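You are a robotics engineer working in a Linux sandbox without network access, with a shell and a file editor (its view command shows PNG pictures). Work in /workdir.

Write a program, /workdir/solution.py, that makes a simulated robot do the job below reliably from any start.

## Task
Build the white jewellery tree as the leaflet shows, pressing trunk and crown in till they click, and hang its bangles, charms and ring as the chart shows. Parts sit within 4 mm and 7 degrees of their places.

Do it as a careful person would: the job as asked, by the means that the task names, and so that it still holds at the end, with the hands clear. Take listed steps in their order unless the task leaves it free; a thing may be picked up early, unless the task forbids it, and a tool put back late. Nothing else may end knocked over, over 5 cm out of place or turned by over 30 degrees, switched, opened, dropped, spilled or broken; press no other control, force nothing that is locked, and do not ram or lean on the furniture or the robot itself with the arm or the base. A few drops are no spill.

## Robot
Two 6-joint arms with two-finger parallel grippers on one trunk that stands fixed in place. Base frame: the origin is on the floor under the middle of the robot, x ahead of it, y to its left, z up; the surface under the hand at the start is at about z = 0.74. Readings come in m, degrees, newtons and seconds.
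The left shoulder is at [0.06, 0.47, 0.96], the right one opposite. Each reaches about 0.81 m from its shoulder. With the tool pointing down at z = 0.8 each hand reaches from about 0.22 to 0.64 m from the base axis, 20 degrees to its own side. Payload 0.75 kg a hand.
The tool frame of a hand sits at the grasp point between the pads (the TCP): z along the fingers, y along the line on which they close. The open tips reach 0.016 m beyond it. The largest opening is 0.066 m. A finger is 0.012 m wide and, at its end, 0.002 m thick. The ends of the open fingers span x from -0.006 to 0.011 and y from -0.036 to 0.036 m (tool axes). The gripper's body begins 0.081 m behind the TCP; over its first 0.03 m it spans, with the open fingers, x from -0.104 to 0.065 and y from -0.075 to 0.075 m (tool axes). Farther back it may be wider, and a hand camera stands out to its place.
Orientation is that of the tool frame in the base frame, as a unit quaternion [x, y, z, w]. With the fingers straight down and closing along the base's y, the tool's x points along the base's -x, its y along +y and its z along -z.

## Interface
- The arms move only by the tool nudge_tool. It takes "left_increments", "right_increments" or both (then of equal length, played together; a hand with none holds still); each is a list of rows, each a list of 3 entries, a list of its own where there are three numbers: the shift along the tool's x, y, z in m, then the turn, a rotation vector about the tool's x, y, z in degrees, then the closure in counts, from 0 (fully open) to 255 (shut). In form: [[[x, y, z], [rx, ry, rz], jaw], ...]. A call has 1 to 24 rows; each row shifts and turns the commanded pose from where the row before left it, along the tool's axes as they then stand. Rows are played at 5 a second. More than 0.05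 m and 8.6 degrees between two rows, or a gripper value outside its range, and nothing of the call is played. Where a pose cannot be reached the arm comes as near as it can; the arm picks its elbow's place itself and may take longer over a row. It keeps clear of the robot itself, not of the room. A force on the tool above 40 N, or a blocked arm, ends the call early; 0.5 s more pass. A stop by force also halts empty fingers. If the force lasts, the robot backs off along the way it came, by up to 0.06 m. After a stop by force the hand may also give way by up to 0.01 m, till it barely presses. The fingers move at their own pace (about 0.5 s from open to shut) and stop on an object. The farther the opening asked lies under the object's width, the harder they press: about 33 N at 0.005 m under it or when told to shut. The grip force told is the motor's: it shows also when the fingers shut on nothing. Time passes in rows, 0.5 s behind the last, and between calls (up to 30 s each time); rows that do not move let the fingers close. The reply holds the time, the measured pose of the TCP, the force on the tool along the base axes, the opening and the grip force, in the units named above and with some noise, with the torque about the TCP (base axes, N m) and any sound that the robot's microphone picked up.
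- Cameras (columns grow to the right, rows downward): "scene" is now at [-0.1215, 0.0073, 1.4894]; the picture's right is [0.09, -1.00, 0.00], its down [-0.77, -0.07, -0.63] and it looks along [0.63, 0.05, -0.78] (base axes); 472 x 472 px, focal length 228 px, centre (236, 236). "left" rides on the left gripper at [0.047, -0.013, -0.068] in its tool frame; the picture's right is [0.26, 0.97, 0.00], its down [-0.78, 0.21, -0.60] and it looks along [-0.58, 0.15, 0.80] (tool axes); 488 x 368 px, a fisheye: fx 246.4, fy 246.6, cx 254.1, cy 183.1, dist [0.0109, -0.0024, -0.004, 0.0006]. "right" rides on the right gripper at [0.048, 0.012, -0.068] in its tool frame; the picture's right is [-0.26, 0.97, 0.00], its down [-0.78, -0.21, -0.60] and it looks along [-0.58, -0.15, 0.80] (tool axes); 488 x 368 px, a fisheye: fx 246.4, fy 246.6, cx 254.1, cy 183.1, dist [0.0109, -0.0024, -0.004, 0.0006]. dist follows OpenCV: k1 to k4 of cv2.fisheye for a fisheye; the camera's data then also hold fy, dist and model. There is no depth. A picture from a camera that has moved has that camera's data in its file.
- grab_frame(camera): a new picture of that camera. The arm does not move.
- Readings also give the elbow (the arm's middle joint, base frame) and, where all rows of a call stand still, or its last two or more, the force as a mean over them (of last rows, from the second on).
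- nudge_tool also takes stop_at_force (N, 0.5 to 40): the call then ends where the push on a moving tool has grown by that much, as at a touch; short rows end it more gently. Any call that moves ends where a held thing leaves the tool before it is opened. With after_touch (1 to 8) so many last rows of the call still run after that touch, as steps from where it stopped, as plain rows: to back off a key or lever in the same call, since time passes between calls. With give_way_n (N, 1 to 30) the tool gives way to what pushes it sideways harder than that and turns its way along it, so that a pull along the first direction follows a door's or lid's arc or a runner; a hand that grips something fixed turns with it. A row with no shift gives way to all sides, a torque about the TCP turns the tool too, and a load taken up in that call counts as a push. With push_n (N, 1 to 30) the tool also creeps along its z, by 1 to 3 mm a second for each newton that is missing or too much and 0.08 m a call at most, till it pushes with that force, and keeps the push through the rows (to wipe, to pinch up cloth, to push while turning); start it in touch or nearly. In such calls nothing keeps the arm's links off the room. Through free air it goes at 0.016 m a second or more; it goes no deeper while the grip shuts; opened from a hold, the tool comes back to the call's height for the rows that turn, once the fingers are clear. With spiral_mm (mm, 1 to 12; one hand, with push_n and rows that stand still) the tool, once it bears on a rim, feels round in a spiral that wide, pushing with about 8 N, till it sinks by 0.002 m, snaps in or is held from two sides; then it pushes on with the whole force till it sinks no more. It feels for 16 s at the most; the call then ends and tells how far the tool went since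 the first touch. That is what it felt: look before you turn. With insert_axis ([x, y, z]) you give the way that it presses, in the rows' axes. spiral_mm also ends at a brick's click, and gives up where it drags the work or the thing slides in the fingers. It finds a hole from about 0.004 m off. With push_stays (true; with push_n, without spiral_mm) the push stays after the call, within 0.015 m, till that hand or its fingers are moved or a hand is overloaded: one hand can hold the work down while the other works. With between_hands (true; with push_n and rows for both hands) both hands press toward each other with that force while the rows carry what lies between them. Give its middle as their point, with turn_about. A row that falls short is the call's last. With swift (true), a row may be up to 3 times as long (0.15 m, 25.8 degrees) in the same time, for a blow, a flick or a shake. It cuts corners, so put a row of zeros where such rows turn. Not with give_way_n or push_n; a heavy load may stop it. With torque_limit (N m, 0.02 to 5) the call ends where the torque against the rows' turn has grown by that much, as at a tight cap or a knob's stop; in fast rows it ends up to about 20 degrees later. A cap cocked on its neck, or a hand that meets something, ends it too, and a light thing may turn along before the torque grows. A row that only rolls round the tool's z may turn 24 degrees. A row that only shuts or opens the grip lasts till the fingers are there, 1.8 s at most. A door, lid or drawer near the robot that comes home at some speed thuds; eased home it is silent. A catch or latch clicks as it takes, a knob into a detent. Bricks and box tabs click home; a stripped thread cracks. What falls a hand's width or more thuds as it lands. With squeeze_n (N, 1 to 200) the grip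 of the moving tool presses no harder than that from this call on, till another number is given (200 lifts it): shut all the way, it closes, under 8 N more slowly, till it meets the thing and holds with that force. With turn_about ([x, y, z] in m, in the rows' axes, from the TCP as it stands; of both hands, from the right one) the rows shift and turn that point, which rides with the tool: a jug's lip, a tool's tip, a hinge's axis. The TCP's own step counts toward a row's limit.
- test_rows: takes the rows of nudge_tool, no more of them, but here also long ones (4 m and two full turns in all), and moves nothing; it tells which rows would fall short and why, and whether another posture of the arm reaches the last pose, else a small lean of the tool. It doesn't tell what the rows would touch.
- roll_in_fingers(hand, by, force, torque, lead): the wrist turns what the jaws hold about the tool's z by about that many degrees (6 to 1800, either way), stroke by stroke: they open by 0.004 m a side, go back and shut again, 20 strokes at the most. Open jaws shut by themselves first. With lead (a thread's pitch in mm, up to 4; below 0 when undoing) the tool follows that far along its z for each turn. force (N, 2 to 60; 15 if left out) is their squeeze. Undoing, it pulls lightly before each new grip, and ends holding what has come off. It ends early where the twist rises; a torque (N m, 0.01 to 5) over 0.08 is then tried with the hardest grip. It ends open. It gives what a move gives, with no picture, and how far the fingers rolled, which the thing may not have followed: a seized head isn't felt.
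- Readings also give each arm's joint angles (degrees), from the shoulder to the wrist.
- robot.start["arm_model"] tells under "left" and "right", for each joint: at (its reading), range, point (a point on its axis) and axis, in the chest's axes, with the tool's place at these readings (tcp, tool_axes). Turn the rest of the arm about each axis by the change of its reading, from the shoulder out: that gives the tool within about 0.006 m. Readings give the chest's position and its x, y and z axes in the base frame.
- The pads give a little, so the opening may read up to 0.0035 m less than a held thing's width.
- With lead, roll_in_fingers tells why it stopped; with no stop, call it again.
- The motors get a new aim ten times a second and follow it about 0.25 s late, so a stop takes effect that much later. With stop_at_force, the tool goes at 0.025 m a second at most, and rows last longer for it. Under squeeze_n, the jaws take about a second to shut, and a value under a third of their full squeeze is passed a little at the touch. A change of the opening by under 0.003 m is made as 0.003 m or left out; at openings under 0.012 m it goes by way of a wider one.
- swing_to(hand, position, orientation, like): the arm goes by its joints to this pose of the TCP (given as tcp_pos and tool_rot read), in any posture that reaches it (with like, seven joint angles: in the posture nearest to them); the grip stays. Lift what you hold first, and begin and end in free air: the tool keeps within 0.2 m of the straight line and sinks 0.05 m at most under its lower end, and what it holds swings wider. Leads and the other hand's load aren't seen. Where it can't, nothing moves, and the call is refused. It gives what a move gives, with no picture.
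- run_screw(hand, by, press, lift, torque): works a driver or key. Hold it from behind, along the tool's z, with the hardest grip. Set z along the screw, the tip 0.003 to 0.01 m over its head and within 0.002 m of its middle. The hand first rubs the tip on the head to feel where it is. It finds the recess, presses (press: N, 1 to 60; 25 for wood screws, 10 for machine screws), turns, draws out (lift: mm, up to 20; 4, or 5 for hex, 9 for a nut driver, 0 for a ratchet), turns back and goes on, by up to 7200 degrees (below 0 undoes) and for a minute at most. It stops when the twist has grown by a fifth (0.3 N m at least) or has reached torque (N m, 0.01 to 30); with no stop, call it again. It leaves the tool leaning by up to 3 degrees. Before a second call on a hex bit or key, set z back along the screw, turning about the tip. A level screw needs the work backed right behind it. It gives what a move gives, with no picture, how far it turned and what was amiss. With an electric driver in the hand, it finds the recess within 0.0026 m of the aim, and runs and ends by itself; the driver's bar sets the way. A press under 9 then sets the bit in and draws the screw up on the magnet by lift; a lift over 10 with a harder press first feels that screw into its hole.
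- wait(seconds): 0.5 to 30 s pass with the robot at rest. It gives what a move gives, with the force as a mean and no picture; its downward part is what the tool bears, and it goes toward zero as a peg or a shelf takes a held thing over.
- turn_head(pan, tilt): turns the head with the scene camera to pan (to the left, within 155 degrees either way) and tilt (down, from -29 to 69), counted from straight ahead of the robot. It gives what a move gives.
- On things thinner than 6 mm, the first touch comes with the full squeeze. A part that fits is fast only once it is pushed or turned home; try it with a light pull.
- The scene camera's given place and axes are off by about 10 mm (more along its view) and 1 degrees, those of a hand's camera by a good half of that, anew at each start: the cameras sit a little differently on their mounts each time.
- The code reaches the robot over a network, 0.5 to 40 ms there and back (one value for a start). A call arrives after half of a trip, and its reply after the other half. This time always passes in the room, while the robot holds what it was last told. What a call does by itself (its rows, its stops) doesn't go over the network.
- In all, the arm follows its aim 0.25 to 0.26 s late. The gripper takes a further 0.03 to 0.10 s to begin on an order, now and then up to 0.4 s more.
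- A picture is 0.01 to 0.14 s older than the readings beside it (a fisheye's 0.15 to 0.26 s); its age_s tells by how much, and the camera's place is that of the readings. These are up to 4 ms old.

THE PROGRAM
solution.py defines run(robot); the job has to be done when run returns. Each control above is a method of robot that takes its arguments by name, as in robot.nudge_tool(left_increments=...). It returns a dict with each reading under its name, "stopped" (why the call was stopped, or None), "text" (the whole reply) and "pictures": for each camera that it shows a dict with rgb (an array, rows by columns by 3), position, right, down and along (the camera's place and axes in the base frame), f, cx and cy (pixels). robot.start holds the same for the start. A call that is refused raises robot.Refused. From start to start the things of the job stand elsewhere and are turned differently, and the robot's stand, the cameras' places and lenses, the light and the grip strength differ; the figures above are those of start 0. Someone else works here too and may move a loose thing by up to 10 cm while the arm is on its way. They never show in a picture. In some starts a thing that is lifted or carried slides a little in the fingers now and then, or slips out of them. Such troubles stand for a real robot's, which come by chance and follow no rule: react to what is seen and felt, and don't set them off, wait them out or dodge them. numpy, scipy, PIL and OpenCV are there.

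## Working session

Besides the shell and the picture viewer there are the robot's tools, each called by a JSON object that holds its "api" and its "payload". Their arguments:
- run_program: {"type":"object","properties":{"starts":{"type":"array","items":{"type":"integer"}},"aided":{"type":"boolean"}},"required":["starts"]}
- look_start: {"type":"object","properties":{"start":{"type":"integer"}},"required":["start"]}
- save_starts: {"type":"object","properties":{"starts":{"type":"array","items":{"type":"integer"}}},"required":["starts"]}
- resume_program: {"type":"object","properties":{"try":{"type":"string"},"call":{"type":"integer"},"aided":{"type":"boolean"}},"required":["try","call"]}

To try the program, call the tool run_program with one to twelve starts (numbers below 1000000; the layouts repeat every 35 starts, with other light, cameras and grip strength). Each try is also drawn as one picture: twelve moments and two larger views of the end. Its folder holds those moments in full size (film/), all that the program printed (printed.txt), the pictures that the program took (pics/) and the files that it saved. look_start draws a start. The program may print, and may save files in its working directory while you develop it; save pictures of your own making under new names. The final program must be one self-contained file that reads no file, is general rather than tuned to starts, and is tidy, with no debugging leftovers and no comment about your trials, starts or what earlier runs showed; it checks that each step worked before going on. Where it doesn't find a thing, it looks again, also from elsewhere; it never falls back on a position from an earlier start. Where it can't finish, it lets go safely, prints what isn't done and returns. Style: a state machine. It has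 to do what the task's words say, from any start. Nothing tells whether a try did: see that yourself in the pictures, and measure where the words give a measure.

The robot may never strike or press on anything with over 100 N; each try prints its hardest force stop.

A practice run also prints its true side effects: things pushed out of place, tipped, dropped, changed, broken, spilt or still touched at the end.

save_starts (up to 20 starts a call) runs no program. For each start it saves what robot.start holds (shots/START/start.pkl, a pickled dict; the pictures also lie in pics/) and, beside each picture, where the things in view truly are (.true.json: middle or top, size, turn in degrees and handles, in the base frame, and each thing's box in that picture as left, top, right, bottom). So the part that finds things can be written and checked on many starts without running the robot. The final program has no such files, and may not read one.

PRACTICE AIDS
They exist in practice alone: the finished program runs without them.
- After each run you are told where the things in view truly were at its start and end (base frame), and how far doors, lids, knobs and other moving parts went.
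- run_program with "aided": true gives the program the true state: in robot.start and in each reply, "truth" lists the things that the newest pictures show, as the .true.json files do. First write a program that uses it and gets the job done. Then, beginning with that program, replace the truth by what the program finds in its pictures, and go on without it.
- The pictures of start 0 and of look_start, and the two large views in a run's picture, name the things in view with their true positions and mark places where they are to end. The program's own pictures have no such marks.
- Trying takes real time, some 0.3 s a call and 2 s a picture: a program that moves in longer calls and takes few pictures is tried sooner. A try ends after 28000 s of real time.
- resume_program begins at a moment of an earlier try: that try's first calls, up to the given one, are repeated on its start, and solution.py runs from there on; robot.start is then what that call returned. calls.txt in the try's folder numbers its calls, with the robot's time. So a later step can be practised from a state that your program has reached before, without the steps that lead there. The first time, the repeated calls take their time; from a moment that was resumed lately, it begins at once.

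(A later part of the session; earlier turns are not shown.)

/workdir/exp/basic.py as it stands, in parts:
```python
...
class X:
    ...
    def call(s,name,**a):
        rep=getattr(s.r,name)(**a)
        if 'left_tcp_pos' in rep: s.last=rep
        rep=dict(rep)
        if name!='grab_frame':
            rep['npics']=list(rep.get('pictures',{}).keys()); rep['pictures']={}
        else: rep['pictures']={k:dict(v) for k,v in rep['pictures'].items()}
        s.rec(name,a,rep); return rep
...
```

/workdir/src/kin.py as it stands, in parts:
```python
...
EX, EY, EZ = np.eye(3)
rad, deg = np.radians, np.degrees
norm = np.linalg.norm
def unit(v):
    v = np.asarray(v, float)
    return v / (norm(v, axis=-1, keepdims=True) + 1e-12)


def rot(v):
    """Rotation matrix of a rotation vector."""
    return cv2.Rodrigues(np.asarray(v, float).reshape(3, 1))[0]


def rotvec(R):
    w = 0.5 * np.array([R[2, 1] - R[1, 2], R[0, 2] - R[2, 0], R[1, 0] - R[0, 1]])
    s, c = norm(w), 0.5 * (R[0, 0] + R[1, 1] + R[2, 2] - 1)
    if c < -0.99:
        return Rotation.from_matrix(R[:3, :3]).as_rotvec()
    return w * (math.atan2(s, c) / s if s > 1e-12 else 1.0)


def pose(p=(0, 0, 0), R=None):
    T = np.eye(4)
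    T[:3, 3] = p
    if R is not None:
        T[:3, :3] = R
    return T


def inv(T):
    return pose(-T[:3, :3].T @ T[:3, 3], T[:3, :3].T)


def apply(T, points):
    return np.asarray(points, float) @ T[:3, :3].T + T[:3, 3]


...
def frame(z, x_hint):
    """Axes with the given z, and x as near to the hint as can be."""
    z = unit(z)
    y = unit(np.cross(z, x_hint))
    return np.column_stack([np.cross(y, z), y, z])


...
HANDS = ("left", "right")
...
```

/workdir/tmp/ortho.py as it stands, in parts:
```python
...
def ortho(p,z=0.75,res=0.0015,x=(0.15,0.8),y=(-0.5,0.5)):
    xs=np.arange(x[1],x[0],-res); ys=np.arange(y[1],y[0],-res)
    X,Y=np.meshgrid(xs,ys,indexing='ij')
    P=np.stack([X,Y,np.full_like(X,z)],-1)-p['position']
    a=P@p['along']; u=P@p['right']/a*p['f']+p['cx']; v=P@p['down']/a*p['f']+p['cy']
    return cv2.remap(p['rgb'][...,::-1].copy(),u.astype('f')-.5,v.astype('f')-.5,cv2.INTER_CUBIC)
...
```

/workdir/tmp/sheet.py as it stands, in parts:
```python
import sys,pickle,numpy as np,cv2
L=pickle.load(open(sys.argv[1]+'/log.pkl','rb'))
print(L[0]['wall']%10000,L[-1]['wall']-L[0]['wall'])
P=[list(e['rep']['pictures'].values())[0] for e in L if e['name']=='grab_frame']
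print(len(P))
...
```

View /workdir/tmp/a.png

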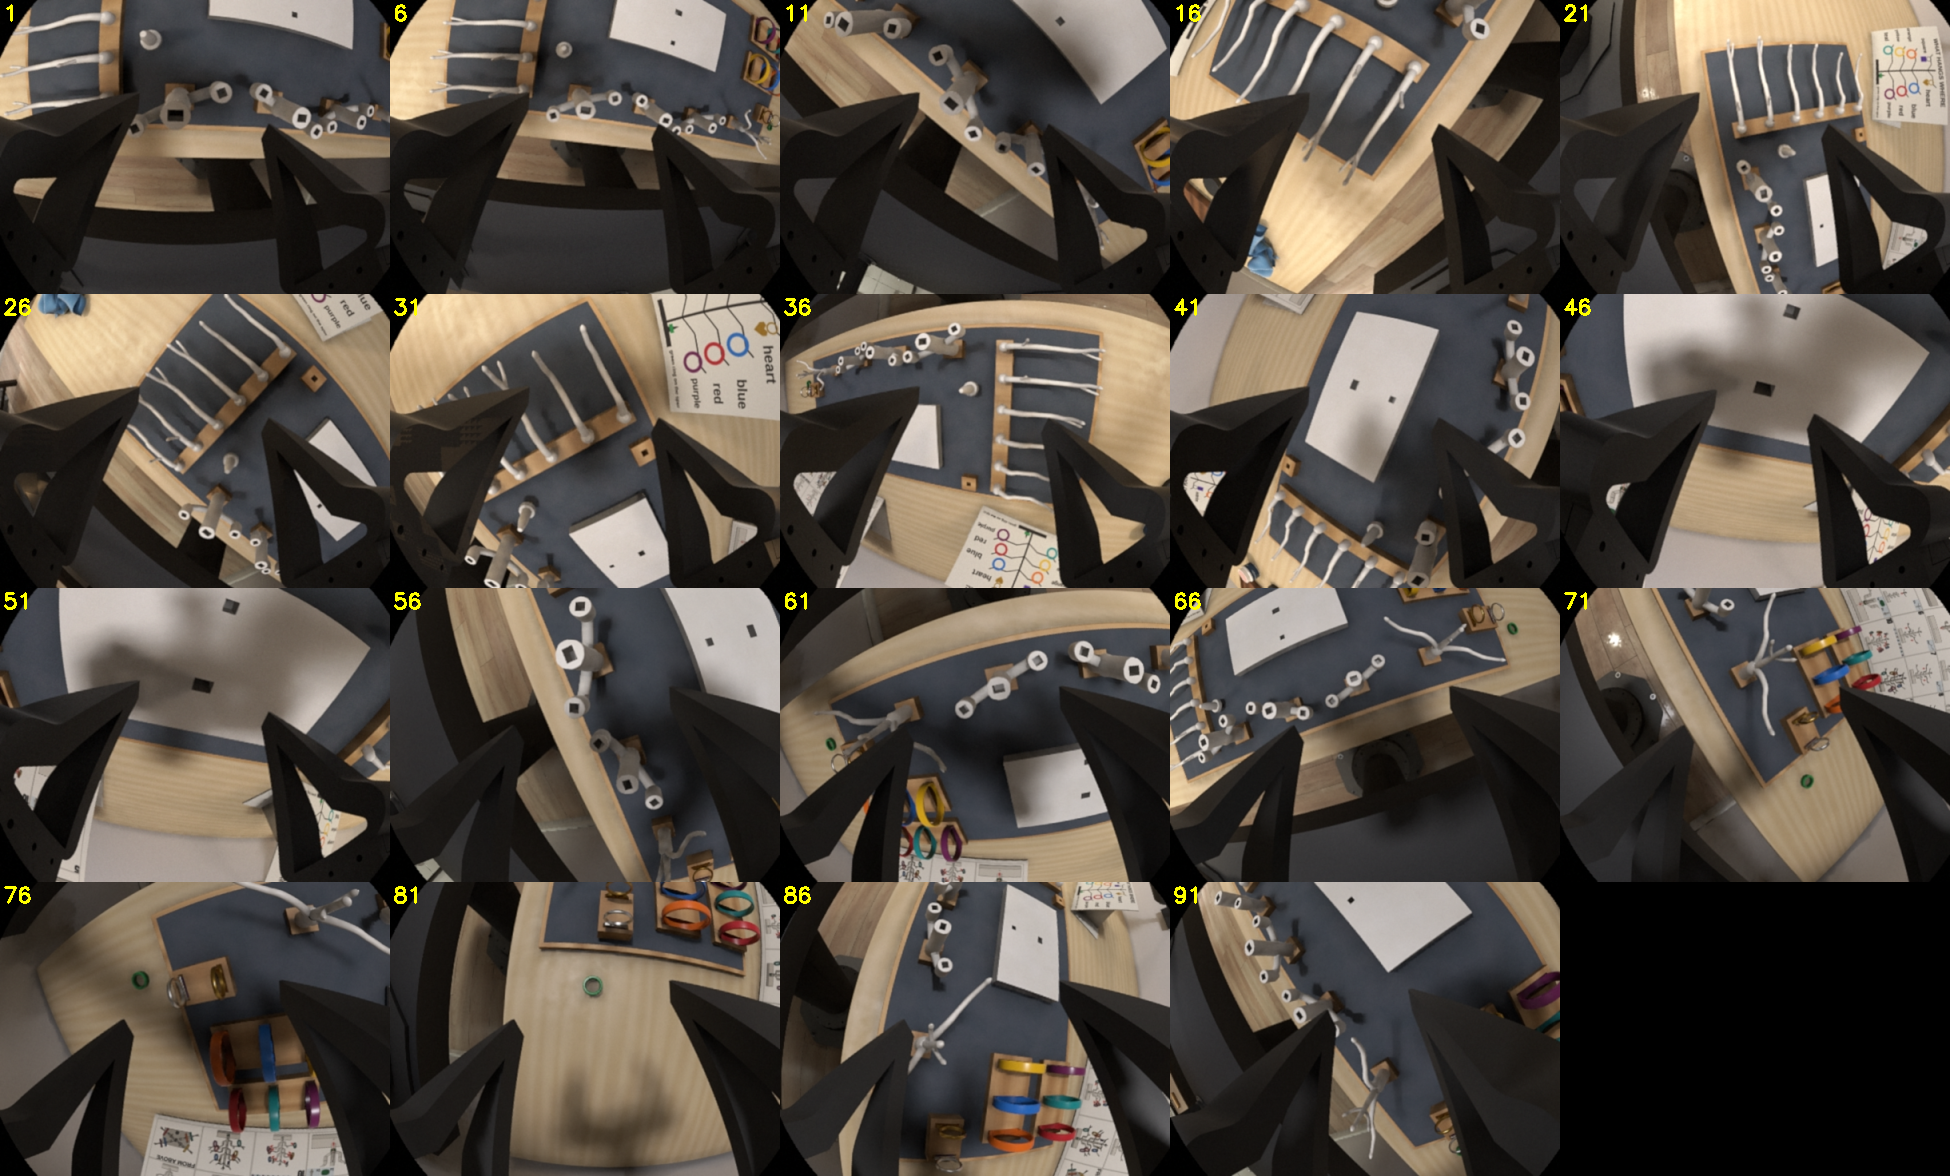

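```bash
cd /workdir; cat > src/vision.py <<'E'

# ------------------------------------------------------------ shape models

WHITE, WOOD, MAT, DARK, VIVID, ANY = range(6)


def cross(a, b):
    return np.stack([a[..., 1] * b[..., 2] - a[..., 2] * b[..., 1],
                     a[..., 2] * b[..., 0] - a[..., 0] * b[..., 2],
                     a[..., 0] * b[..., 1] - a[..., 1] * b[..., 0]], -1)


def dot(a, b):
    return np.einsum("...i,...i->...", a, b)


class Shape:
    """Solids (rods and boxes) and samples of the outlines that they show. Built in mm.

    A sample holds its place, tangent, outward direction, the normal of its face,
    a signed radius (for the outline of a rod), its spacing and the material inside.
    """

    def __init__(self, spacing=2.5):
        self.spacing = spacing
        self.samples = np.zeros((0, 15))
        self.rods = np.zeros((0, 8))
        self.boxes = np.zeros((0, 6))

    def _sample(self, places, tangent, out, face, radius, spacing, material):
        rows = np.zeros((len(places), 15))
        rows[:, 0:3], rows[:, 3:6], rows[:, 6:9], rows[:, 9:12] = places / 1e3, tangent, out, face
        rows[:, 12], rows[:, 13], rows[:, 14] = radius / 1e3, spacing / 1e3, material
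        self.samples = np.vstack([self.samples, rows])

    def _along(self, a, b):
        n = max(2, int(min(norm(b - a) / self.spacing + 0.437, 60)))
        return (np.arange(n) + 0.5) / n, norm(b - a) / n

    def line(self, a, b, out, face, material):
        a, b = np.array(a, float), np.array(b, float)
        s, spacing = self._along(a, b)
        self._sample(a + s[:, None] * (b - a), unit(b - a), out, face, 0, spacing, material)

    def circle(self, centre, axis, radius, material, outward=1, face=None, count=20):
        axes = frame(axis, (0.31, 0.9, 0.2))
        turn = np.arange(count)[:, None] * 2 * np.pi / count
        out = np.cos(turn) * axes[:, 0] + np.sin(turn) * axes[:, 1]
        self._sample(centre + radius * out, np.cross(axes[:, 2], out), outward * out,
                     axes[:, 2] if face is None else face, 0, 2 * np.pi * radius / count, material)

    def rod(self, a, b, ra, rb=None, material=WHITE):
        a, b, rb = np.array(a, float), np.array(b, float), ra if rb is None else rb
        self.rods = np.vstack([self.rods, np.r_[a, b, ra, rb] / 1e3])
        if material is not None:
            s, spacing = self._along(a, b)
            for side in (1, -1):
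                self._sample(a + s[:, None] * (b - a), unit(b - a), 0, 0,
                             side * (ra + s * (rb - ra)), spacing, material)

    def drum(self, a, b, ra, rb=None):
        """A rod with flat ends."""
        self.rod(a, b, ra, rb)
        self.circle(np.array(a), np.subtract(a, b), ra, WHITE, face=0)
        self.circle(np.array(b), np.subtract(b, a), ra if rb is None else rb, WHITE, face=0)

    def ball(self, centre, radius):
        turn = np.arange(6)[:, None] * 2.4
        height = (np.arange(6)[:, None] + 0.5) / 6
        tangents = np.hstack([np.sqrt(1 - height ** 2) * np.hstack([np.cos(turn), np.sin(turn)]), height])
        for side in (1, -1):
            self._sample(np.tile(np.array(centre, float), (6, 1)), tangents, 0, 0, side * radius,
                         radius * 0.8, WHITE)

    def limb(self, points, radii):
        """A chain of rods with a round tip."""
        for a, b, r in zip(points[:-1], points[1:], radii):
            self.rod(a, b, r)
        self.ball(points[-1], radii[-1])

    def outline(self, centre, half_x, half_y, material, yaw=0.0, outward=1):
        """A level rectangle; with outward -1 it is the mouth of a hole."""
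        R = rot(EZ * rad(yaw))
        for u, v, hu, hv in ((R[:, 0], R[:, 1], half_x, half_y), (R[:, 1], R[:, 0], half_y, half_x)):
            for side in (1, -1):
                middle = np.array(centre) + side * hu * u
                self.line(middle - hv * v, middle + hv * v, outward * side * u, EZ, material)

    def block(self, x, y, half_x, half_y, low, high, material, top=True, foot=True):
        self.boxes = np.vstack([self.boxes, np.array([x, y, (low + high) / 2, half_x, half_y,
                                                      (high - low) / 2]) / 1e3])
        if material is None:
            return
        if top:
            self.outline((x, y, high), half_x, half_y, material)
        for u, v, hu, hv in ((EX, EY, half_x, half_y), (EY, EX, half_y, half_x)) if foot else ():
            for side in (1, -1):
                middle = np.array([x, y, low]) + side * hu * u
                self.line(middle - hv * v, middle + hv * v, -EZ, side * u, material)
                for end in (1, -1):
                    corner = middle + end * hv * v
                    self.line(corner, corner + EZ * (high - low), end * v, side * u, material)


class Node:
    """A frame whose pose in its parent is known to within a covariance; it may carry a shape."""

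    def __init__(self, local, shape=None, parent=None, name=""):
        self.local, self.shape, self.parent, self.name = local.copy(), shape, parent, name
        self.cov = None

    @property
    def T(self):
        return self.local if self.parent is None else self.parent.T @ self.local

    def doubt(self, mm, degrees):
        self.cov = np.diag(np.r_[np.ones(3) * mm / 1e3, rad(np.ones(3) * degrees)] ** 2 + 1e-12)
        return self

    def attach(self, parent):
        self.local = self.T if parent is None else inv(parent.T) @ self.T
        self.parent = parent

    def lineage(self):
        return [self] + (self.parent.lineage() if self.parent else [])


def hidden(eye, points, bodies, shrink=0.0004):
    """Which of the points lie behind a solid of the bodies, seen from the eye."""
    out = np.zeros(len(points), bool)
    for body in bodies:
        back = inv(body.T)
        o = apply(back, eye)
        d = (points - eye) @ back[:3, :3].T
        rods, boxes = body.shape.rods, body.shape.boxes
        dd = dot(d, d)[:, None]
        if len(rods):
            centre, axis = (rods[:, 0:3] + rods[:, 3:6]) / 2 - o, rods[:, 3:6] - rods[:, 0:3]
            half = norm(axis, axis=1) / 2
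            along = d @ centre.T
            i, k = np.nonzero(dot(centre, centre) - along ** 2 / dd < half ** 2 + rods[:, 6:8].max(1) ** 2)
            axis, c, ray, h = axis[k] / (2 * half[k, None]), centre[k], d[i], half[k] - shrink
            h0, dh = -dot(c, axis), dot(ray, axis) + 1e-12
            t1, t2 = (-h - h0) / dh, (h - h0) / dh
            low, high = np.maximum(np.minimum(t1, t2), 0), np.minimum(np.maximum(t1, t2), 1)
            p0, dp = -c - h0[:, None] * axis, ray - dh[:, None] * axis
            t = np.clip(-dot(p0, dp) / (dot(dp, dp) + 1e-12), low, high)
            radius = rods[k, 6] + (rods[k, 7] - rods[k, 6]) * (0.5 + (h0 + t * dh) / (2 * half[k]))
            out[i[(low < high) & (norm(p0 + t[:, None] * dp, axis=1) < radius - shrink)]] = True
        if len(boxes):
            centre, half = boxes[:, :3] - o, boxes[:, 3:] - shrink
            i, k = np.nonzero(dot(centre, centre) - (d @ centre.T) ** 2 / dd < dot(half, half))
            t1, t2 = (centre[k] - half[k]) / (d[i] + 1e-12), (centre[k] + half[k]) / (d[i] + 1e-12)
            low, high = np.minimum(t1, t2).max(1), np.maximum(t1, t2).min(1)
            out[i[np.maximum(low, 0) < np.minimum(high, 1)]] = True
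    return out


# ---------------------------------------------------------------- pictures

def ramp(x, zero, one):
    return np.clip((x - zero) / (one - zero), 0, 1)


def sample_image(image, uv):
    shape = uv.shape[:-1]
    flat = uv.reshape(-1, 2).astype(np.float32)
    width = 512
    padded = np.zeros((len(flat) // width + 1) * width * 2, np.float32).reshape(-1, 2)
    padded[:len(flat)] = flat
    got = cv2.remap(image, padded.reshape(-1, width, 2), None, cv2.INTER_LINEAR,
                    borderMode=cv2.BORDER_REPLICATE)
    return got.reshape((-1,) + image.shape[2:])[:len(flat)].reshape(shape + image.shape[2:])


class View:
    """One picture, its lens and the frame of its camera."""

    def __init__(self, picture, node=None, balance=(1, 1, 1)):
        self.raw = np.asarray(picture["rgb"], np.float32)
        self.focal = np.array([picture["f"], picture.get("fy", picture["f"])], float)
        self.centre = np.array([picture["cx"], picture["cy"]], float) - PIXEL_SHIFT
        self.dist = np.array(picture["dist"], float) if picture.get("model") == "fisheye" else None
        self.told = pose(picture["position"], frame(picture["along"], picture["right"]))
        self.node = node or Node(self.told)
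        self.size = np.array(self.raw.shape[1::-1])
        self.clear = np.zeros(self.raw.shape[:2], np.uint8)
        self.clear[2:-2, 2:-2] = 1
        if self.dist is not None:
            v, u = np.indices(self.clear.shape)
            self.clear[np.hypot(u - self.centre[0], v - self.centre[1]) > 1.02 * self.focal[0]] = 0
        self.set_balance(balance)

    def set_balance(self, balance):
        self.rgb = cv2.GaussianBlur(self.raw, (0, 0), 0.6) * np.array(balance, np.float32)
        r, g, b = np.moveaxis(self.rgb + 6, 2, 0)
        self.value = (r + g + b) / 3 - 6
        self.warmth, self.tint = np.log(r / b), np.log(g * g / (r * b))
        plain = ramp(np.abs(self.tint), 0.3, 0.15)
        self.materials = np.dstack([
            plain * ramp(self.warmth, 0.30, 0.17) * ramp(self.warmth, -0.2, -0.08) * ramp(self.value, 35, 60),
            plain * ramp(self.warmth, 0.12, 0.3),
            plain * ramp(self.warmth, 0.0, -0.12),
            ramp(self.value, 70, 40),
            ramp(np.log(self.rgb.max(2) + 6) - np.log(self.rgb.min(2) + 6), 0.3, 0.6),
            np.ones_like(r)]).astype(np.float32)
        self._oriented = {}

    def pixels(self, local):
        """Picture places of points given in the camera's frame."""
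        if self.dist is None:
            return local[..., :2] / np.maximum(local[..., 2:], 1e-3) * self.focal + self.centre
        r = np.hypot(local[..., 0], local[..., 1]) + 1e-12
        a = np.arctan2(r, local[..., 2])
        s, k = np.minimum(a * a, 1.7), self.dist
        bent = a * (1 + s * (k[0] + s * (k[1] + s * (k[2] + s * k[3]))))
        return local[..., :2] * (bent / r)[..., None] * self.focal + self.centre

    def project(self, points):
        return self.pixels(apply(inv(self.node.T), points))

    def rays(self, uv):
        xy = (np.asarray(uv, float) - self.centre) / self.focal
        if self.dist is None:
            local = unit(np.concatenate([xy, np.ones_like(xy[..., :1])], -1))
        else:
            bent = a = norm(xy, axis=-1, keepdims=True) + 1e-12
            for _ in range(4):
                a = bent / np.polyval(np.r_[self.dist[::-1], 1], a * a)
            local = np.concatenate([xy / bent * np.sin(a), np.cos(a)], -1)
        return local @ self.node.T[:3, :3].T

    def on_plane(self, uv, z):
        eye, rays = self.node.T[:3, 3], self.rays(uv)
        return eye + rays * (z - eye[2]) / np.minimum(rays[..., 2:], -1e-3)

    def cells(self, uv):
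        """Row and column indices of picture places, held within the picture."""
        at = np.clip(np.rint(uv), 0, self.size - 1).astype(np.intp)
        return at[..., 1], at[..., 0]

    def shows(self, uv):
        return self.clear[self.cells(uv)] > 0

    def oriented(self, blur):
        """Nearness to an edge, for each of eight directions of its normal."""
        if blur not in self._oriented:
            level = np.log(self.rgb + 25)
            gx, gy = cv2.Sobel(level, -1, 1, 0) / 8, cv2.Sobel(level, -1, 0, 1) / 8
            maps = []
            for turn in np.arange(8) * np.pi / 8:
                c, s = np.float32(np.cos(turn)), np.float32(np.sin(turn))
                across, along = gx * c + gy * s, gy * c - gx * s
                e = np.maximum(np.sqrt(dot(across, across)) - 1.5 * np.sqrt(dot(along, along)) - 0.01, 0)
                e = e / (e + 0.08) * self.clear
                if blur > 1:
                    e = cv2.dilate(e, np.ones((3, 3), np.uint8), iterations=int(blur) // 2)
                maps.append(cv2.GaussianBlur(e, (0, 0), 0.6 * blur))
            self._oriented[blur] = np.array(maps)
        return self._oriented[blur]


class Outline:
    """The samples of one body's outline that one view should show."""

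    def __init__(self, view, body, occluders, pick=None):
        self.view, self.body = view, body
        T, camera = body.T, view.node.T
        relative = inv(camera) @ T
        self.index = np.arange(len(body.shape.samples)) if pick is None else pick
        rows, R = body.shape.samples[self.index], relative[:3, :3].T
        centre, tangent, radius = apply(relative, rows[:, 0:3]), rows[:, 3:6] @ R, rows[:, 12]
        aside = cross(tangent, centre)
        reach = norm(aside, axis=1) + 1e-9
        aside /= reach[:, None]
        sine = np.clip(np.abs(radius) / reach, 0, 0.9)
        point = (centre + aside * (radius * np.sqrt(1 - sine ** 2))[:, None]
                 + cross(tangent, aside) * (np.abs(radius) * sine)[:, None])
        out = rows[:, 6:9] @ R + aside * np.sign(radius)[:, None]
        uv = view.pixels(point)
        keep = np.ones(len(rows), bool)
        if pick is None:
            keep = (view.shows(uv) & (point[:, 2] > 0.005) & (sine < 0.8)
                    & (dot(rows[:, 9:12] @ R, unit(point)) <= -0.1 * norm(rows[:, 9:12], axis=1)))
            if keep.any():
                keep[keep] = ~hidden(camera[:3, 3], apply(camera, point[keep]), occluders)
        rows, point, tangent, out = rows[keep], point[keep], tangent[keep], out[keep]
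        self.index, self.uv, self.points = self.index[keep], uv[keep], apply(camera, point)
        slope = (view.pixels(point[:, None] + 1e-6 * np.eye(3)) - self.uv[:, None]) / 1e-6
        run = np.einsum("ni,nij->nj", tangent, slope)
        self.normal = unit(run[:, ::-1] * [1, -1])
        self.normal *= np.where(np.einsum("ni,nij,nj->n", out, slope, self.normal) < 0, -1, 1)[:, None]
        self.gradient = np.einsum("nij,nj->ni", slope, self.normal) @ camera[:3, :3].T
        self.weight = np.minimum(norm(run, axis=1) * rows[:, 13] / 5, 1)
        self.material = rows[:, 14].astype(int)

    def find_edges(self, reach, most=4):
        """Offsets (px) and merits of the likeliest edges along each sample's normal."""
        view, steps = self.view, np.arange(-reach - 1.5, reach + 1.6, 0.5)
        line = self.uv[:, None] + steps[:, None] * self.normal[:, None]
        beside = (self.normal[:, ::-1] * [1, -1])[:, None]
        colour = sample_image(view.rgb, np.array([line - beside, line, line + beside])).mean(0)
        change = norm(colour[:, 2:] - colour[:, :-2], axis=2)
        before, here, after = change[:, :-2], change[:, 1:-1], change[:, 2:]
        contrast = np.maximum(here - 1.5, 0) / (colour[:, 2:-2].mean(2) + 25)
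        line, normal = line[:, 2:-2], self.normal[:, None]
        fitting = view.materials[view.cells(line - 1.6 * normal) + (self.material[:, None],)]
        merit = ((here >= before) & (here > after) & view.shows(line)) \
            * contrast ** 2 / (contrast ** 2 + 0.07 ** 2) * (0.15 + 0.85 * fitting)
        place = steps[2:-2] + 0.25 * (before - after) / np.minimum(before - 2 * here + after, -1e-6)
        best = np.argsort(-merit, axis=1)[:, :most]
        self.merit = np.take_along_axis(merit, best, 1)
        self.offset = np.clip(np.take_along_axis(place, best, 1), -reach - 2, reach + 2)
        return self

    def slopes(self, node):
        """How the samples move along their normals as the node moves in its own axes."""
        sign = (node in self.body.lineage()) - (node in self.view.node.lineage())
        if not sign:
            return np.zeros((len(self.uv), 6))
        T = node.T
        return sign * np.hstack([self.gradient @ T[:3, :3],
                                 cross(self.points - T[:3, 3], self.gradient) @ T[:3, :3]])

    def support(self, within=1.0):
        """For each sample, how well an edge bears it out (0 to 1)."""
        return (self.merit * np.exp(-0.5 * (self.offset / within) ** 2)).max(1)


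def assign(offset, merit, moved, spread):
    """Soft choice among each sample's edges: the offset aimed at and the trust in it."""
    share = merit * np.exp(-0.5 * ((offset - moved[:, None]) / spread) ** 2)
    total = share.sum(1)
    return (share * offset).sum(1) / (total + 1e-9), total / (total + 0.15)


def twist(T):
    return np.r_[T[:3, 3], rotvec(T)]


def fit(pairs, free, occluders, reaches=(8, 4, 2.5), noise=0.7):
    """Move the free nodes till the outlines of (view, body) pairs lie on edges.

    Each node's pose and covariance at the call are its prior. Gives the outlines
    at the end and the joint covariance of the nodes.
    """
    priors = [inv(node.local) for node in free]
    stiffness = np.zeros((6 * len(free),) * 2)
    for k, node in enumerate(free):
        stiffness[6 * k:6 * k + 6, 6 * k:6 * k + 6] = np.linalg.inv(node.cov)
    outlines, normal = [], stiffness
    for reach in reaches:
        outlines = [o.find_edges(reach) for o in (Outline(v, b, occluders) for v, b in pairs) if len(o.uv)]
        if not outlines:
            break
        J = np.vstack([np.hstack([o.slopes(node) for node in free]) for o in outlines])
        offset, merit = np.vstack([o.offset for o in outlines]), np.vstack([o.merit for o in outlines])
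        weight = np.concatenate([o.weight for o in outlines])
        pull = stiffness @ np.concatenate([twist(p @ node.local) for p, node in zip(priors, free)])
        step = np.zeros(6 * len(free))
        for spread in np.geomspace(reach / 2, max(0.5, reach / 6), 8):
            aim, trust = assign(offset, merit, J @ step, spread)
            w = weight * trust / max(noise, 0.7 * spread) ** 2
            normal = (J.T * w) @ J + stiffness
            step = np.linalg.solve(normal, J.T @ (w * aim) - pull)
        for k, node in enumerate(free):
            node.local = node.local @ pose(step[6 * k:6 * k + 3], rot(step[6 * k + 3:6 * k + 6]))
        for o, moved in zip(outlines, np.split(J @ step, np.cumsum([len(o.uv) for o in outlines]))):
            o.offset -= moved[:, None]
            o.uv = o.uv + moved[:, None] * o.normal
    return outlines, np.linalg.inv(normal)


def agreement(outlines, body=None, view=None):
    """The share of the outlines that edges bear out, and their weight."""
    chosen = [o for o in outlines if body in (None, o.body) and view in (None, o.view)]
    total = sum(o.weight.sum() for o in chosen)
    return sum((o.weight * o.support()).sum() for o in chosen) / (total + 1e-6), total


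def direction_bins(normal):
    return np.rint(np.arctan2(normal[..., 1], normal[..., 0]) * 8 / np.pi).astype(np.intp) % 8


def search(outlines, node, steps, blur):
    """Edge scores of the outlines for each of many small steps of one node."""
    score = np.zeros(len(steps))
    for o in outlines:
        sign = (node in o.body.lineage()) - (node in o.view.node.lineage())
        if not sign or not len(o.uv):
            continue
        every = max(1, len(o.uv) // 150)
        local = apply(inv(node.T), o.points[::every])
        moved = local + sign * (steps[:, None, :3] + cross(steps[:, None, 3:], local[None]))
        cells = o.view.cells(o.view.pixels(apply(inv(o.view.node.T) @ node.T, moved)))
        score += every * o.view.oriented(blur)[(direction_bins(o.normal[::every]),) + cells] @ o.weight[::every]
    return score


def grid(*axes):
    return np.stack(np.meshgrid(*axes, indexing="ij"), -1).reshape(-1, len(axes))


PIXEL_SHIFT = 0.5
E
cat > tmp/lib.py <<'E'
import pickle,sys,time,json,os
for f in ('kin','vision'): exec(open(f'/workdir/src/{f}.py').read())
def loadpics(run):
    L=pickle.load(open(run+'/log.pkl','rb'));out=[];last=None
    for e in L:
        if 'left_tcp_pos' in e['rep']: last=e
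        if e['name']=='grab_frame':
            c,p=list(e['rep']['pictures'].items())[0]; out.append(dict(cam=c,pic=p,rep=last['rep'],cmd=last['cmd']))
    return out
def ortho(v,z,x,y,res,org=(0,0),g=0.02):
    xs=np.arange(x[1],x[0],-res);ys=np.arange(y[1],y[0],-res)
    P=grid(xs+org[0],ys+org[1],[z]).reshape(len(xs),len(ys),3)
    uv=v.project(P).astype('f');im=cv2.remap(v.raw,uv,None,cv2.INTER_CUBIC).clip(0,255).astype('u1')[...,::-1].copy()
    if g:
      for a in np.arange(np.ceil(x[0]/g),x[1]/g):
        r=int((x[1]-a*g)/res);im[r:r+1,::4]=(0,255,0);cv2.putText(im,'%d'%round(a*g*1e3),(0,r),0,0.4,(0,255,255))
      for a in np.arange(np.ceil(y[0]/g),y[1]/g):
        c=int((y[1]-a*g)/res);im[::4,c:c+1]=(0,255,0);cv2.putText(im,'%d'%round(a*g*1e3),(c,12),0,0.4,(0,255,255))
    return im
def draw(v,outs,s=2,label=''):
    im=cv2.resize(v.raw[...,::-1].astype('u1'),None,fx=s,fy=s,interpolation=cv2.INTER_CUBIC)
    for o in outs:
        if o.view is not v: continue
        sup=o.support() if hasattr(o,'merit') else np.ones(len(o.uv))
        for (u,w),k in zip(o.uv,sup):
            x,y=int((u+.5)*s),int((w+.5)*s);im[max(y-1,0):y+1,max(x-1,0):x+1]=(0,255,0) if k>0.4 else (0,0,255)
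    cv2.putText(im,label,(3,20),0,0.6,(0,255,255),2);return im
def sheet(ims,name='tmp/a.png',W=2000):
    h=max(i.shape[0] for i in ims);w=max(i.shape[1] for i in ims);c=max(1,min(len(ims),W//w));r=-(-len(ims)//c)
    M=np.zeros((h*r,w*c,3),'u1')
    for k,i in enumerate(ims): M[k//c*h:k//c*h+i.shape[0],k%c*w:k%c*w+i.shape[1]]=i
    cv2.imwrite(name,M)
np.set_printoptions(suppress=True,linewidth=170,precision=3)
E
cat > tmp/t.py <<'E'
exec(open('tmp/lib.py').read())
P=loadpics('runs/005_start6')
v=View(P[0]['pic'])
sheet([ortho(v,0.76,(-0.18,0.2),(-0.4,0.42),0.00042,(0.45,0.05))])
E
python3 tmp/t.py
```

```text
(no output)
```

View /workdir/tmp/a.png

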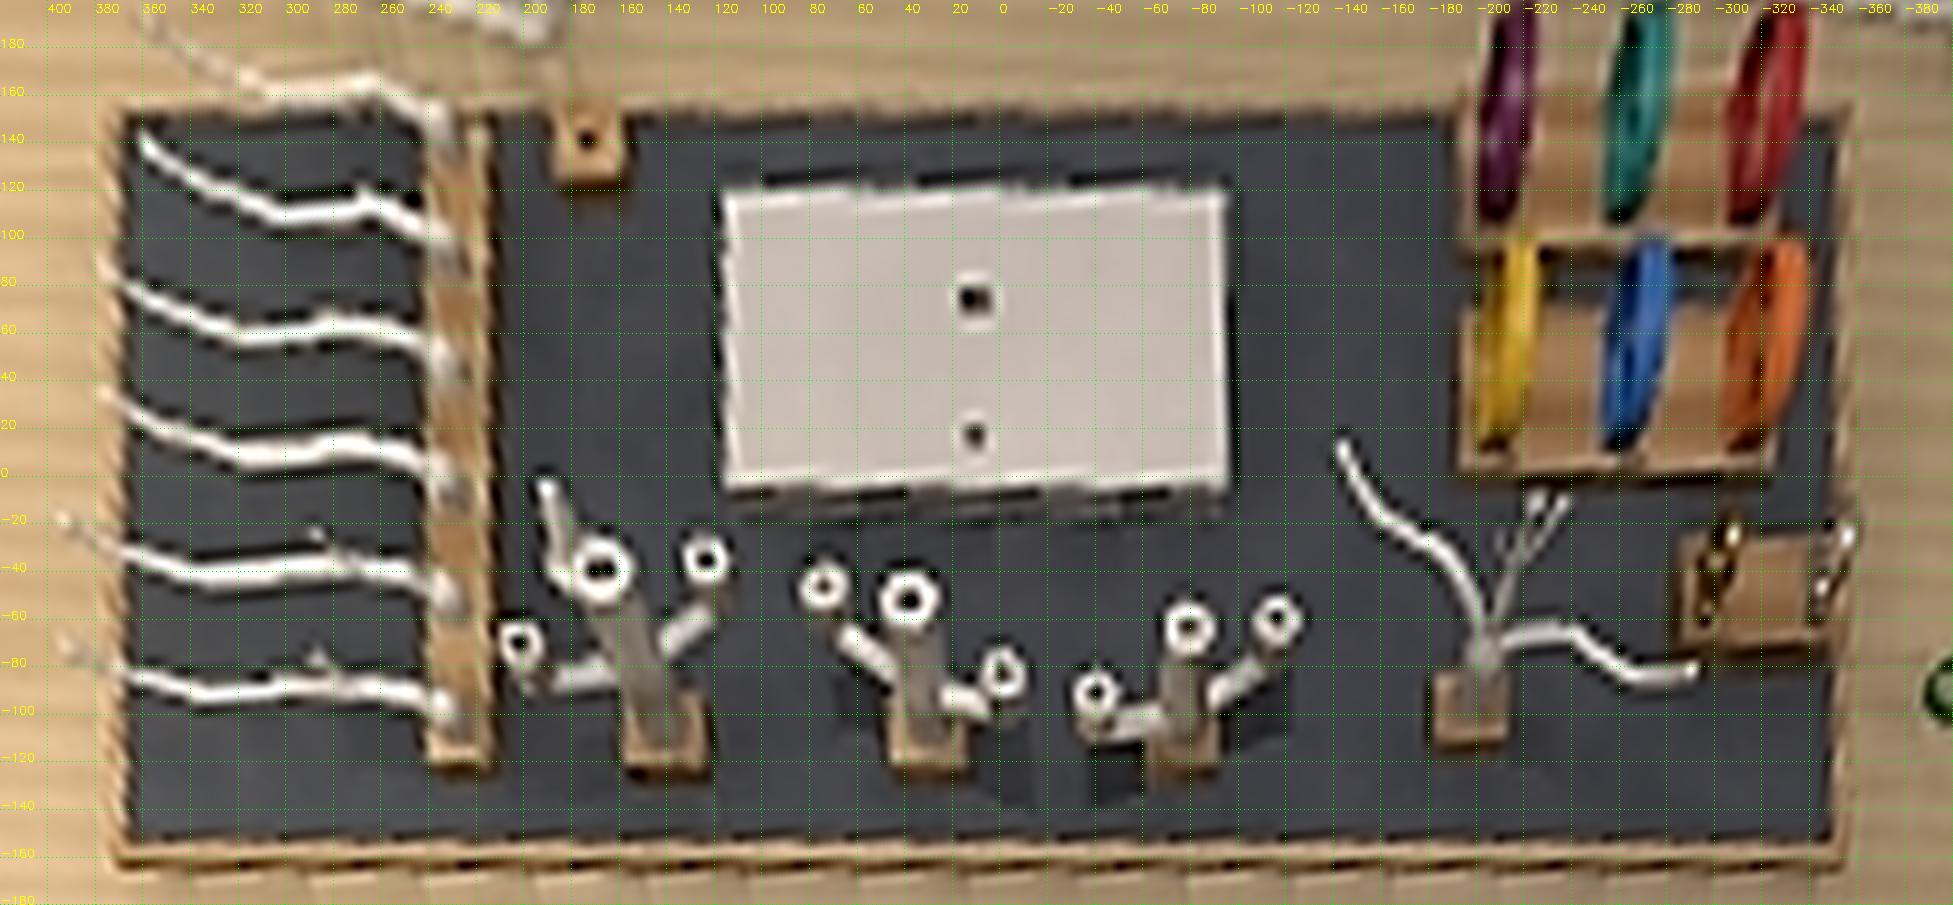

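```bash
cd /workdir; cat > tmp/pm.py <<'E'
# parametric models for offline measuring
PAR=dict(mat=[150,360],board=[154,364,10],h0=[-110,130,17,26],h1=[-110,20,16,26],h2=[-110,-85,15.5,26],h3=[-100,-208,15.5,26],h4=[132,162,15,26],
 rack=[8,217,131,13,26],br0=[33,-267,33,66,22],br1=[125,-267,33,66,22],cr=[-57,-322,21,30,35],
 base=[50,0,60,105,29],sock=[65,0,4.5,6],sock2=[10,0,4,4])
if os.path.exists('tmp/par.json'): PAR.update(json.load(open('tmp/par.json')))
def mk_tray(p):
    s=Shape(5)
    s.block(0,0,*p['board'][:2],0,p['board'][2],None)
    s.outline((0,0,11),*p['mat'],MAT)
    for k in range(5):
        x,y,h,t=p[f'h{k}']; s.block(x,y,h,h,11,t,WOOD)
    s.outline((*p['h4'][:2],p['h4'][3]),4,4,WOOD,outward=-1)
    for k in('rack','br0','br1','cr'): s.block(*p[k][:4],11,p[k][4],WOOD)
    return s
def mk_base(p):
    s=Shape(3)
    s.block(*p['base'][:4],11,p['base'][4],WHITE,foot=False)
    for k in('sock','sock2'): s.outline((*p[k][:2],p['base'][4]),*p[k][2:],WHITE,outward=-1)
    return s
MK={'tray':(mk_tray,['mat','h0','h1','h2','h3','h4','rack','br0','br1','cr']),'base':(mk_base,['base','sock','sock2'])}
def bundle(groups,keys,reach,fixed=(),sig=5,freecam=True):
    """groups: list of (pairs, free nodes, occluders); bodies have .name in MK"""
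    idx=[(k,i) for k in keys for i in range(len(PAR[k])) if (k,i) not in fixed]
    names={b.name for g in groups for _,b in g[0]}
    base={n:MK[n][0](PAR) for n in names if n in MK};pert={}
    for g in groups:
        for b in g[2]+[b for _,b in g[0]]:
            if b.name in base: b.shape=base[b.name]
    for j,(k,i) in enumerate(idx):
        for n in base:
            if k in MK[n][1]:
                p=dict(PAR);p[k]=list(p[k]);p[k][i]+=1e-5;pert.setdefault(n,[]).append((j,MK[n][0](p)))
    H=np.eye(len(idx))/sig**2;bb=np.zeros(len(idx));tot=[]
    for pairs,free,occ in groups:
        outs,_=fit(pairs,free,occ,(reach,))
        if not outs: continue
        rows=[];W=[];A=[]
        for o in outs:
            J=np.zeros((len(o.uv),len(idx)));keep=o.body.shape
            R=o.body.T[:3,:3];g=o.gradient@R;r0=keep.samples[o.index];gn=norm(g,axis=1)
            for j,sh in pert.get(o.body.name,[]):
                d=(sh.samples[o.index]-r0)/1e-5
                J[:,j]=dot(g,d[:,:3])+gn*d[:,12]*np.sign(r0[:,12])
            aim,tr=assign(o.offset,o.merit,np.zeros(len(o.uv)),max(0.6,reach/3))
            rows.append(np.hstack([J]+[o.slopes(n) for n in free]));W.append(tr*o.weight/0.5);A.append(aim)
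        J=np.vstack(rows);W=np.concatenate(W);A=np.concatenate(A);N=(J.T*W)@J;r=J.T@(W*A);m=len(idx)
        for k,n in enumerate(free): N[m+6*k:m+6*k+6,m+6*k:m+6*k+6]+=np.linalg.inv(n.cov)
        K=N[:m,m:]@np.linalg.inv(N[m:,m:]);H+=N[:m,:m]-K@N[m:,:m];bb+=r[:m]-K@r[m:]
        tot.append((agreement(outs)[0],np.sqrt((W*A*A).sum()/W.sum())))
    d=np.linalg.solve(H,bb)*1.5
    for j,(k,i) in enumerate(idx): PAR[k][i]=float(PAR[k][i]+np.clip(d[j],-3,3))
    print('reach',reach,np.mean(tot,0),np.abs(d).max())
def showpar(keys):
    for k in keys: print(k,np.round(PAR[k],2).tolist())
def savepar(): json.dump(PAR,open('tmp/par.json','w'))
def balance_of(v,pts):
    uv=v.project(pts);ok=v.shows(uv);c=sample_image(v.raw,uv[ok]) if ok.any() else np.zeros((0,3))
    return c[(c.min(1)>70)&(c.max(1)<245)]
def getviews(run,org=(0.45,0.05),cache=True):
    P=[p for p in loadpics(run) if p['cam']!='scene'];V=[]
    for p in P:
        v=View(p['pic']);v.info=p;v.hand=p['cam'];V.append(v)
    pts=grid(org[0]+np.linspace(0.02,0.08,5),org[1]+np.linspace(-.07,.07,8),[0.769])
    for h in HANDS:
        vs=[v for v in V if v.hand==h]
        if not vs: continue
        c=np.vstack([balance_of(v,pts) for v in vs]);bal=np.median(c.mean(1,keepdims=True)/c,0)
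        op=[v for v in vs if v.info['rep'][h+'_opening']>0.064]
        m=np.percentile([v.value for v in op],85,axis=0)<62
        m=cv2.dilate(m.astype('u1'),np.ones((7,7),'u1'))
        for v in vs:
            v.set_balance(bal);v.materials=v.materials.astype('f2');v.raw=v.raw.astype('u1');v.warmth=v.tint=v.value=None
            if v in op: v.clear[m>0]=0
    if cache and os.path.exists(run+'/cams.pkl'):
        for v,T in zip(V,pickle.load(open(run+'/cams.pkl','rb'))): v.node.local=T
    return V
def savecams(run,V): pickle.dump([v.node.local for v in V],open(run+'/cams.pkl','wb'))
def locate(v,bodies):
    best=None;T0=v.node.local.copy()
    outs=[Outline(v,b,bodies) for b in bodies];a=rad(np.arange(-8,8.1,1))
    steps=grid([0],[0],[-0.012,0,0.012],a,a,rad([-4,-2,0,2,4]));sc=search(outs,v.node,steps,4)
    for t in range(4):
        s=steps[sc.argmax()];sc[norm(steps[:,3:5]-s[3:5],axis=1)<rad(1.6)]=0
        v.node.local=T0@pose(s[:3],rot(s[3:]));v.node.doubt(12,3)
        o,_=fit([(v,b) for b in bodies],[v.node],bodies,(12,8,4,2.5));g=agreement(o)[0]
        if best is None or g>best[0]: best=(g,v.node.local.copy())
    v.node.local=best[1];return best[0]
E
cat > tmp/t.py <<'E'
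exec(open('tmp/lib.py').read());exec(open('tmp/pm.py').read())
run='runs/005_start6';V=getviews(run,cache=False)
tray=Node(pose([.45,.05,.74]),mk_tray(PAR),name='tray');base=Node(np.eye(4),mk_base(PAR),tray,'base');B=[tray,base]
t=time.time()
g=np.array([locate(v,B) for v in V]);print(g,time.time()-t)
G=[([(v,b) for b in B],[v.node],B) for v,a in zip(V,g) if a>0.3 and v.info['rep'][v.hand+'_opening']>0.064]
keys=MK['tray'][1]+MK['base'][1]
for r in (6,6,4,4,3,3,2.5,2.5,2,2): bundle(G,keys,r,fixed=[('mat',1)])
showpar(keys);savepar();savecams(run,V)
ims=[]
for i in (0,20,30,40,65,85):
    v=V[i];o,_=fit([(v,b) for b in B],[v.node],B,(2.5,));ims.append(draw(v,o,1.35,str(i)))
sheet(ims)
E
python3 tmp/t.py
```

```text
[0.461 0.46  0.521 0.546 0.495 0.468 0.447 0.495 0.483 0.44  0.447 0.46  0.495 0.443 0.424 0.486 0.478 0.513 0.424 0.55  0.414 0.478 0.453 0.575 0.47  0.503 0.48  0.536
 0.48  0.405 0.465 0.46  0.432 0.526 0.509 0.427 0.478 0.467 0.541 0.53  0.533 0.479 0.459 0.549 0.589 0.42  0.445 0.477 0.494 0.517 0.607 0.462 0.414 0.509 0.439 0.49
 0.39  0.423 0.481 0.399 0.445 0.449 0.44  0.443 0.486 0.347 0.467 0.42  0.416 0.476 0.407 0.438 0.448 0.467 0.45  0.412 0.472 0.364 0.407 0.521 0.362 0.495 0.482 0.505
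 0.451 0.386 0.375 0.376 0.315 0.312 0.304 0.333 0.301 0.377] 21.452749729156494
reach 6 [0.447 1.   ] 7.267872826907087
reach 6 [0.469 0.881] 6.187980710680058
reach 4 [0.513 0.664] 4.065968245591047
reach 4 [0.573 0.491] 1.2579630363750476
reach 3 [0.592 0.399] 0.5992727287998117
reach 3 [0.594 0.391] 0.1322723774268287
reach 2.5 [0.593 0.357] 0.1074278633482253
reach 2.5 [0.593 0.354] 0.03698541283716576
reach 2 [0.593 0.317] 0.06505631920284304
reach 2 [0.593 0.315] 0.04445602459862411
mat [151.52, 360.0]
h0 [-114.01, 128.87, 15.54, 25.81]
h1 [-113.99, 19.75, 14.9, 25.98]
h2 [-113.93, -84.06, 14.44, 26.47]
h3 [-104.0, -203.1, 13.95, 26.11]
h4 [124.34, 158.89, 13.84, 26.17]
rack [2.61, 213.42, 129.5, 12.91, 26.36]
br0 [28.24, -264.87, 33.31, 65.34, 22.05]
br1 [119.44, -264.87, 33.13, 65.24, 21.84]
cr [-61.2, -319.97, 21.17, 30.93, 32.23]
base [40.06, 0.13, 59.79, 101.86, 32.37]
sock [54.92, 0.12, 4.74, 6.36]
sock2 [0.4, 0.1, 3.57, 3.69]
```

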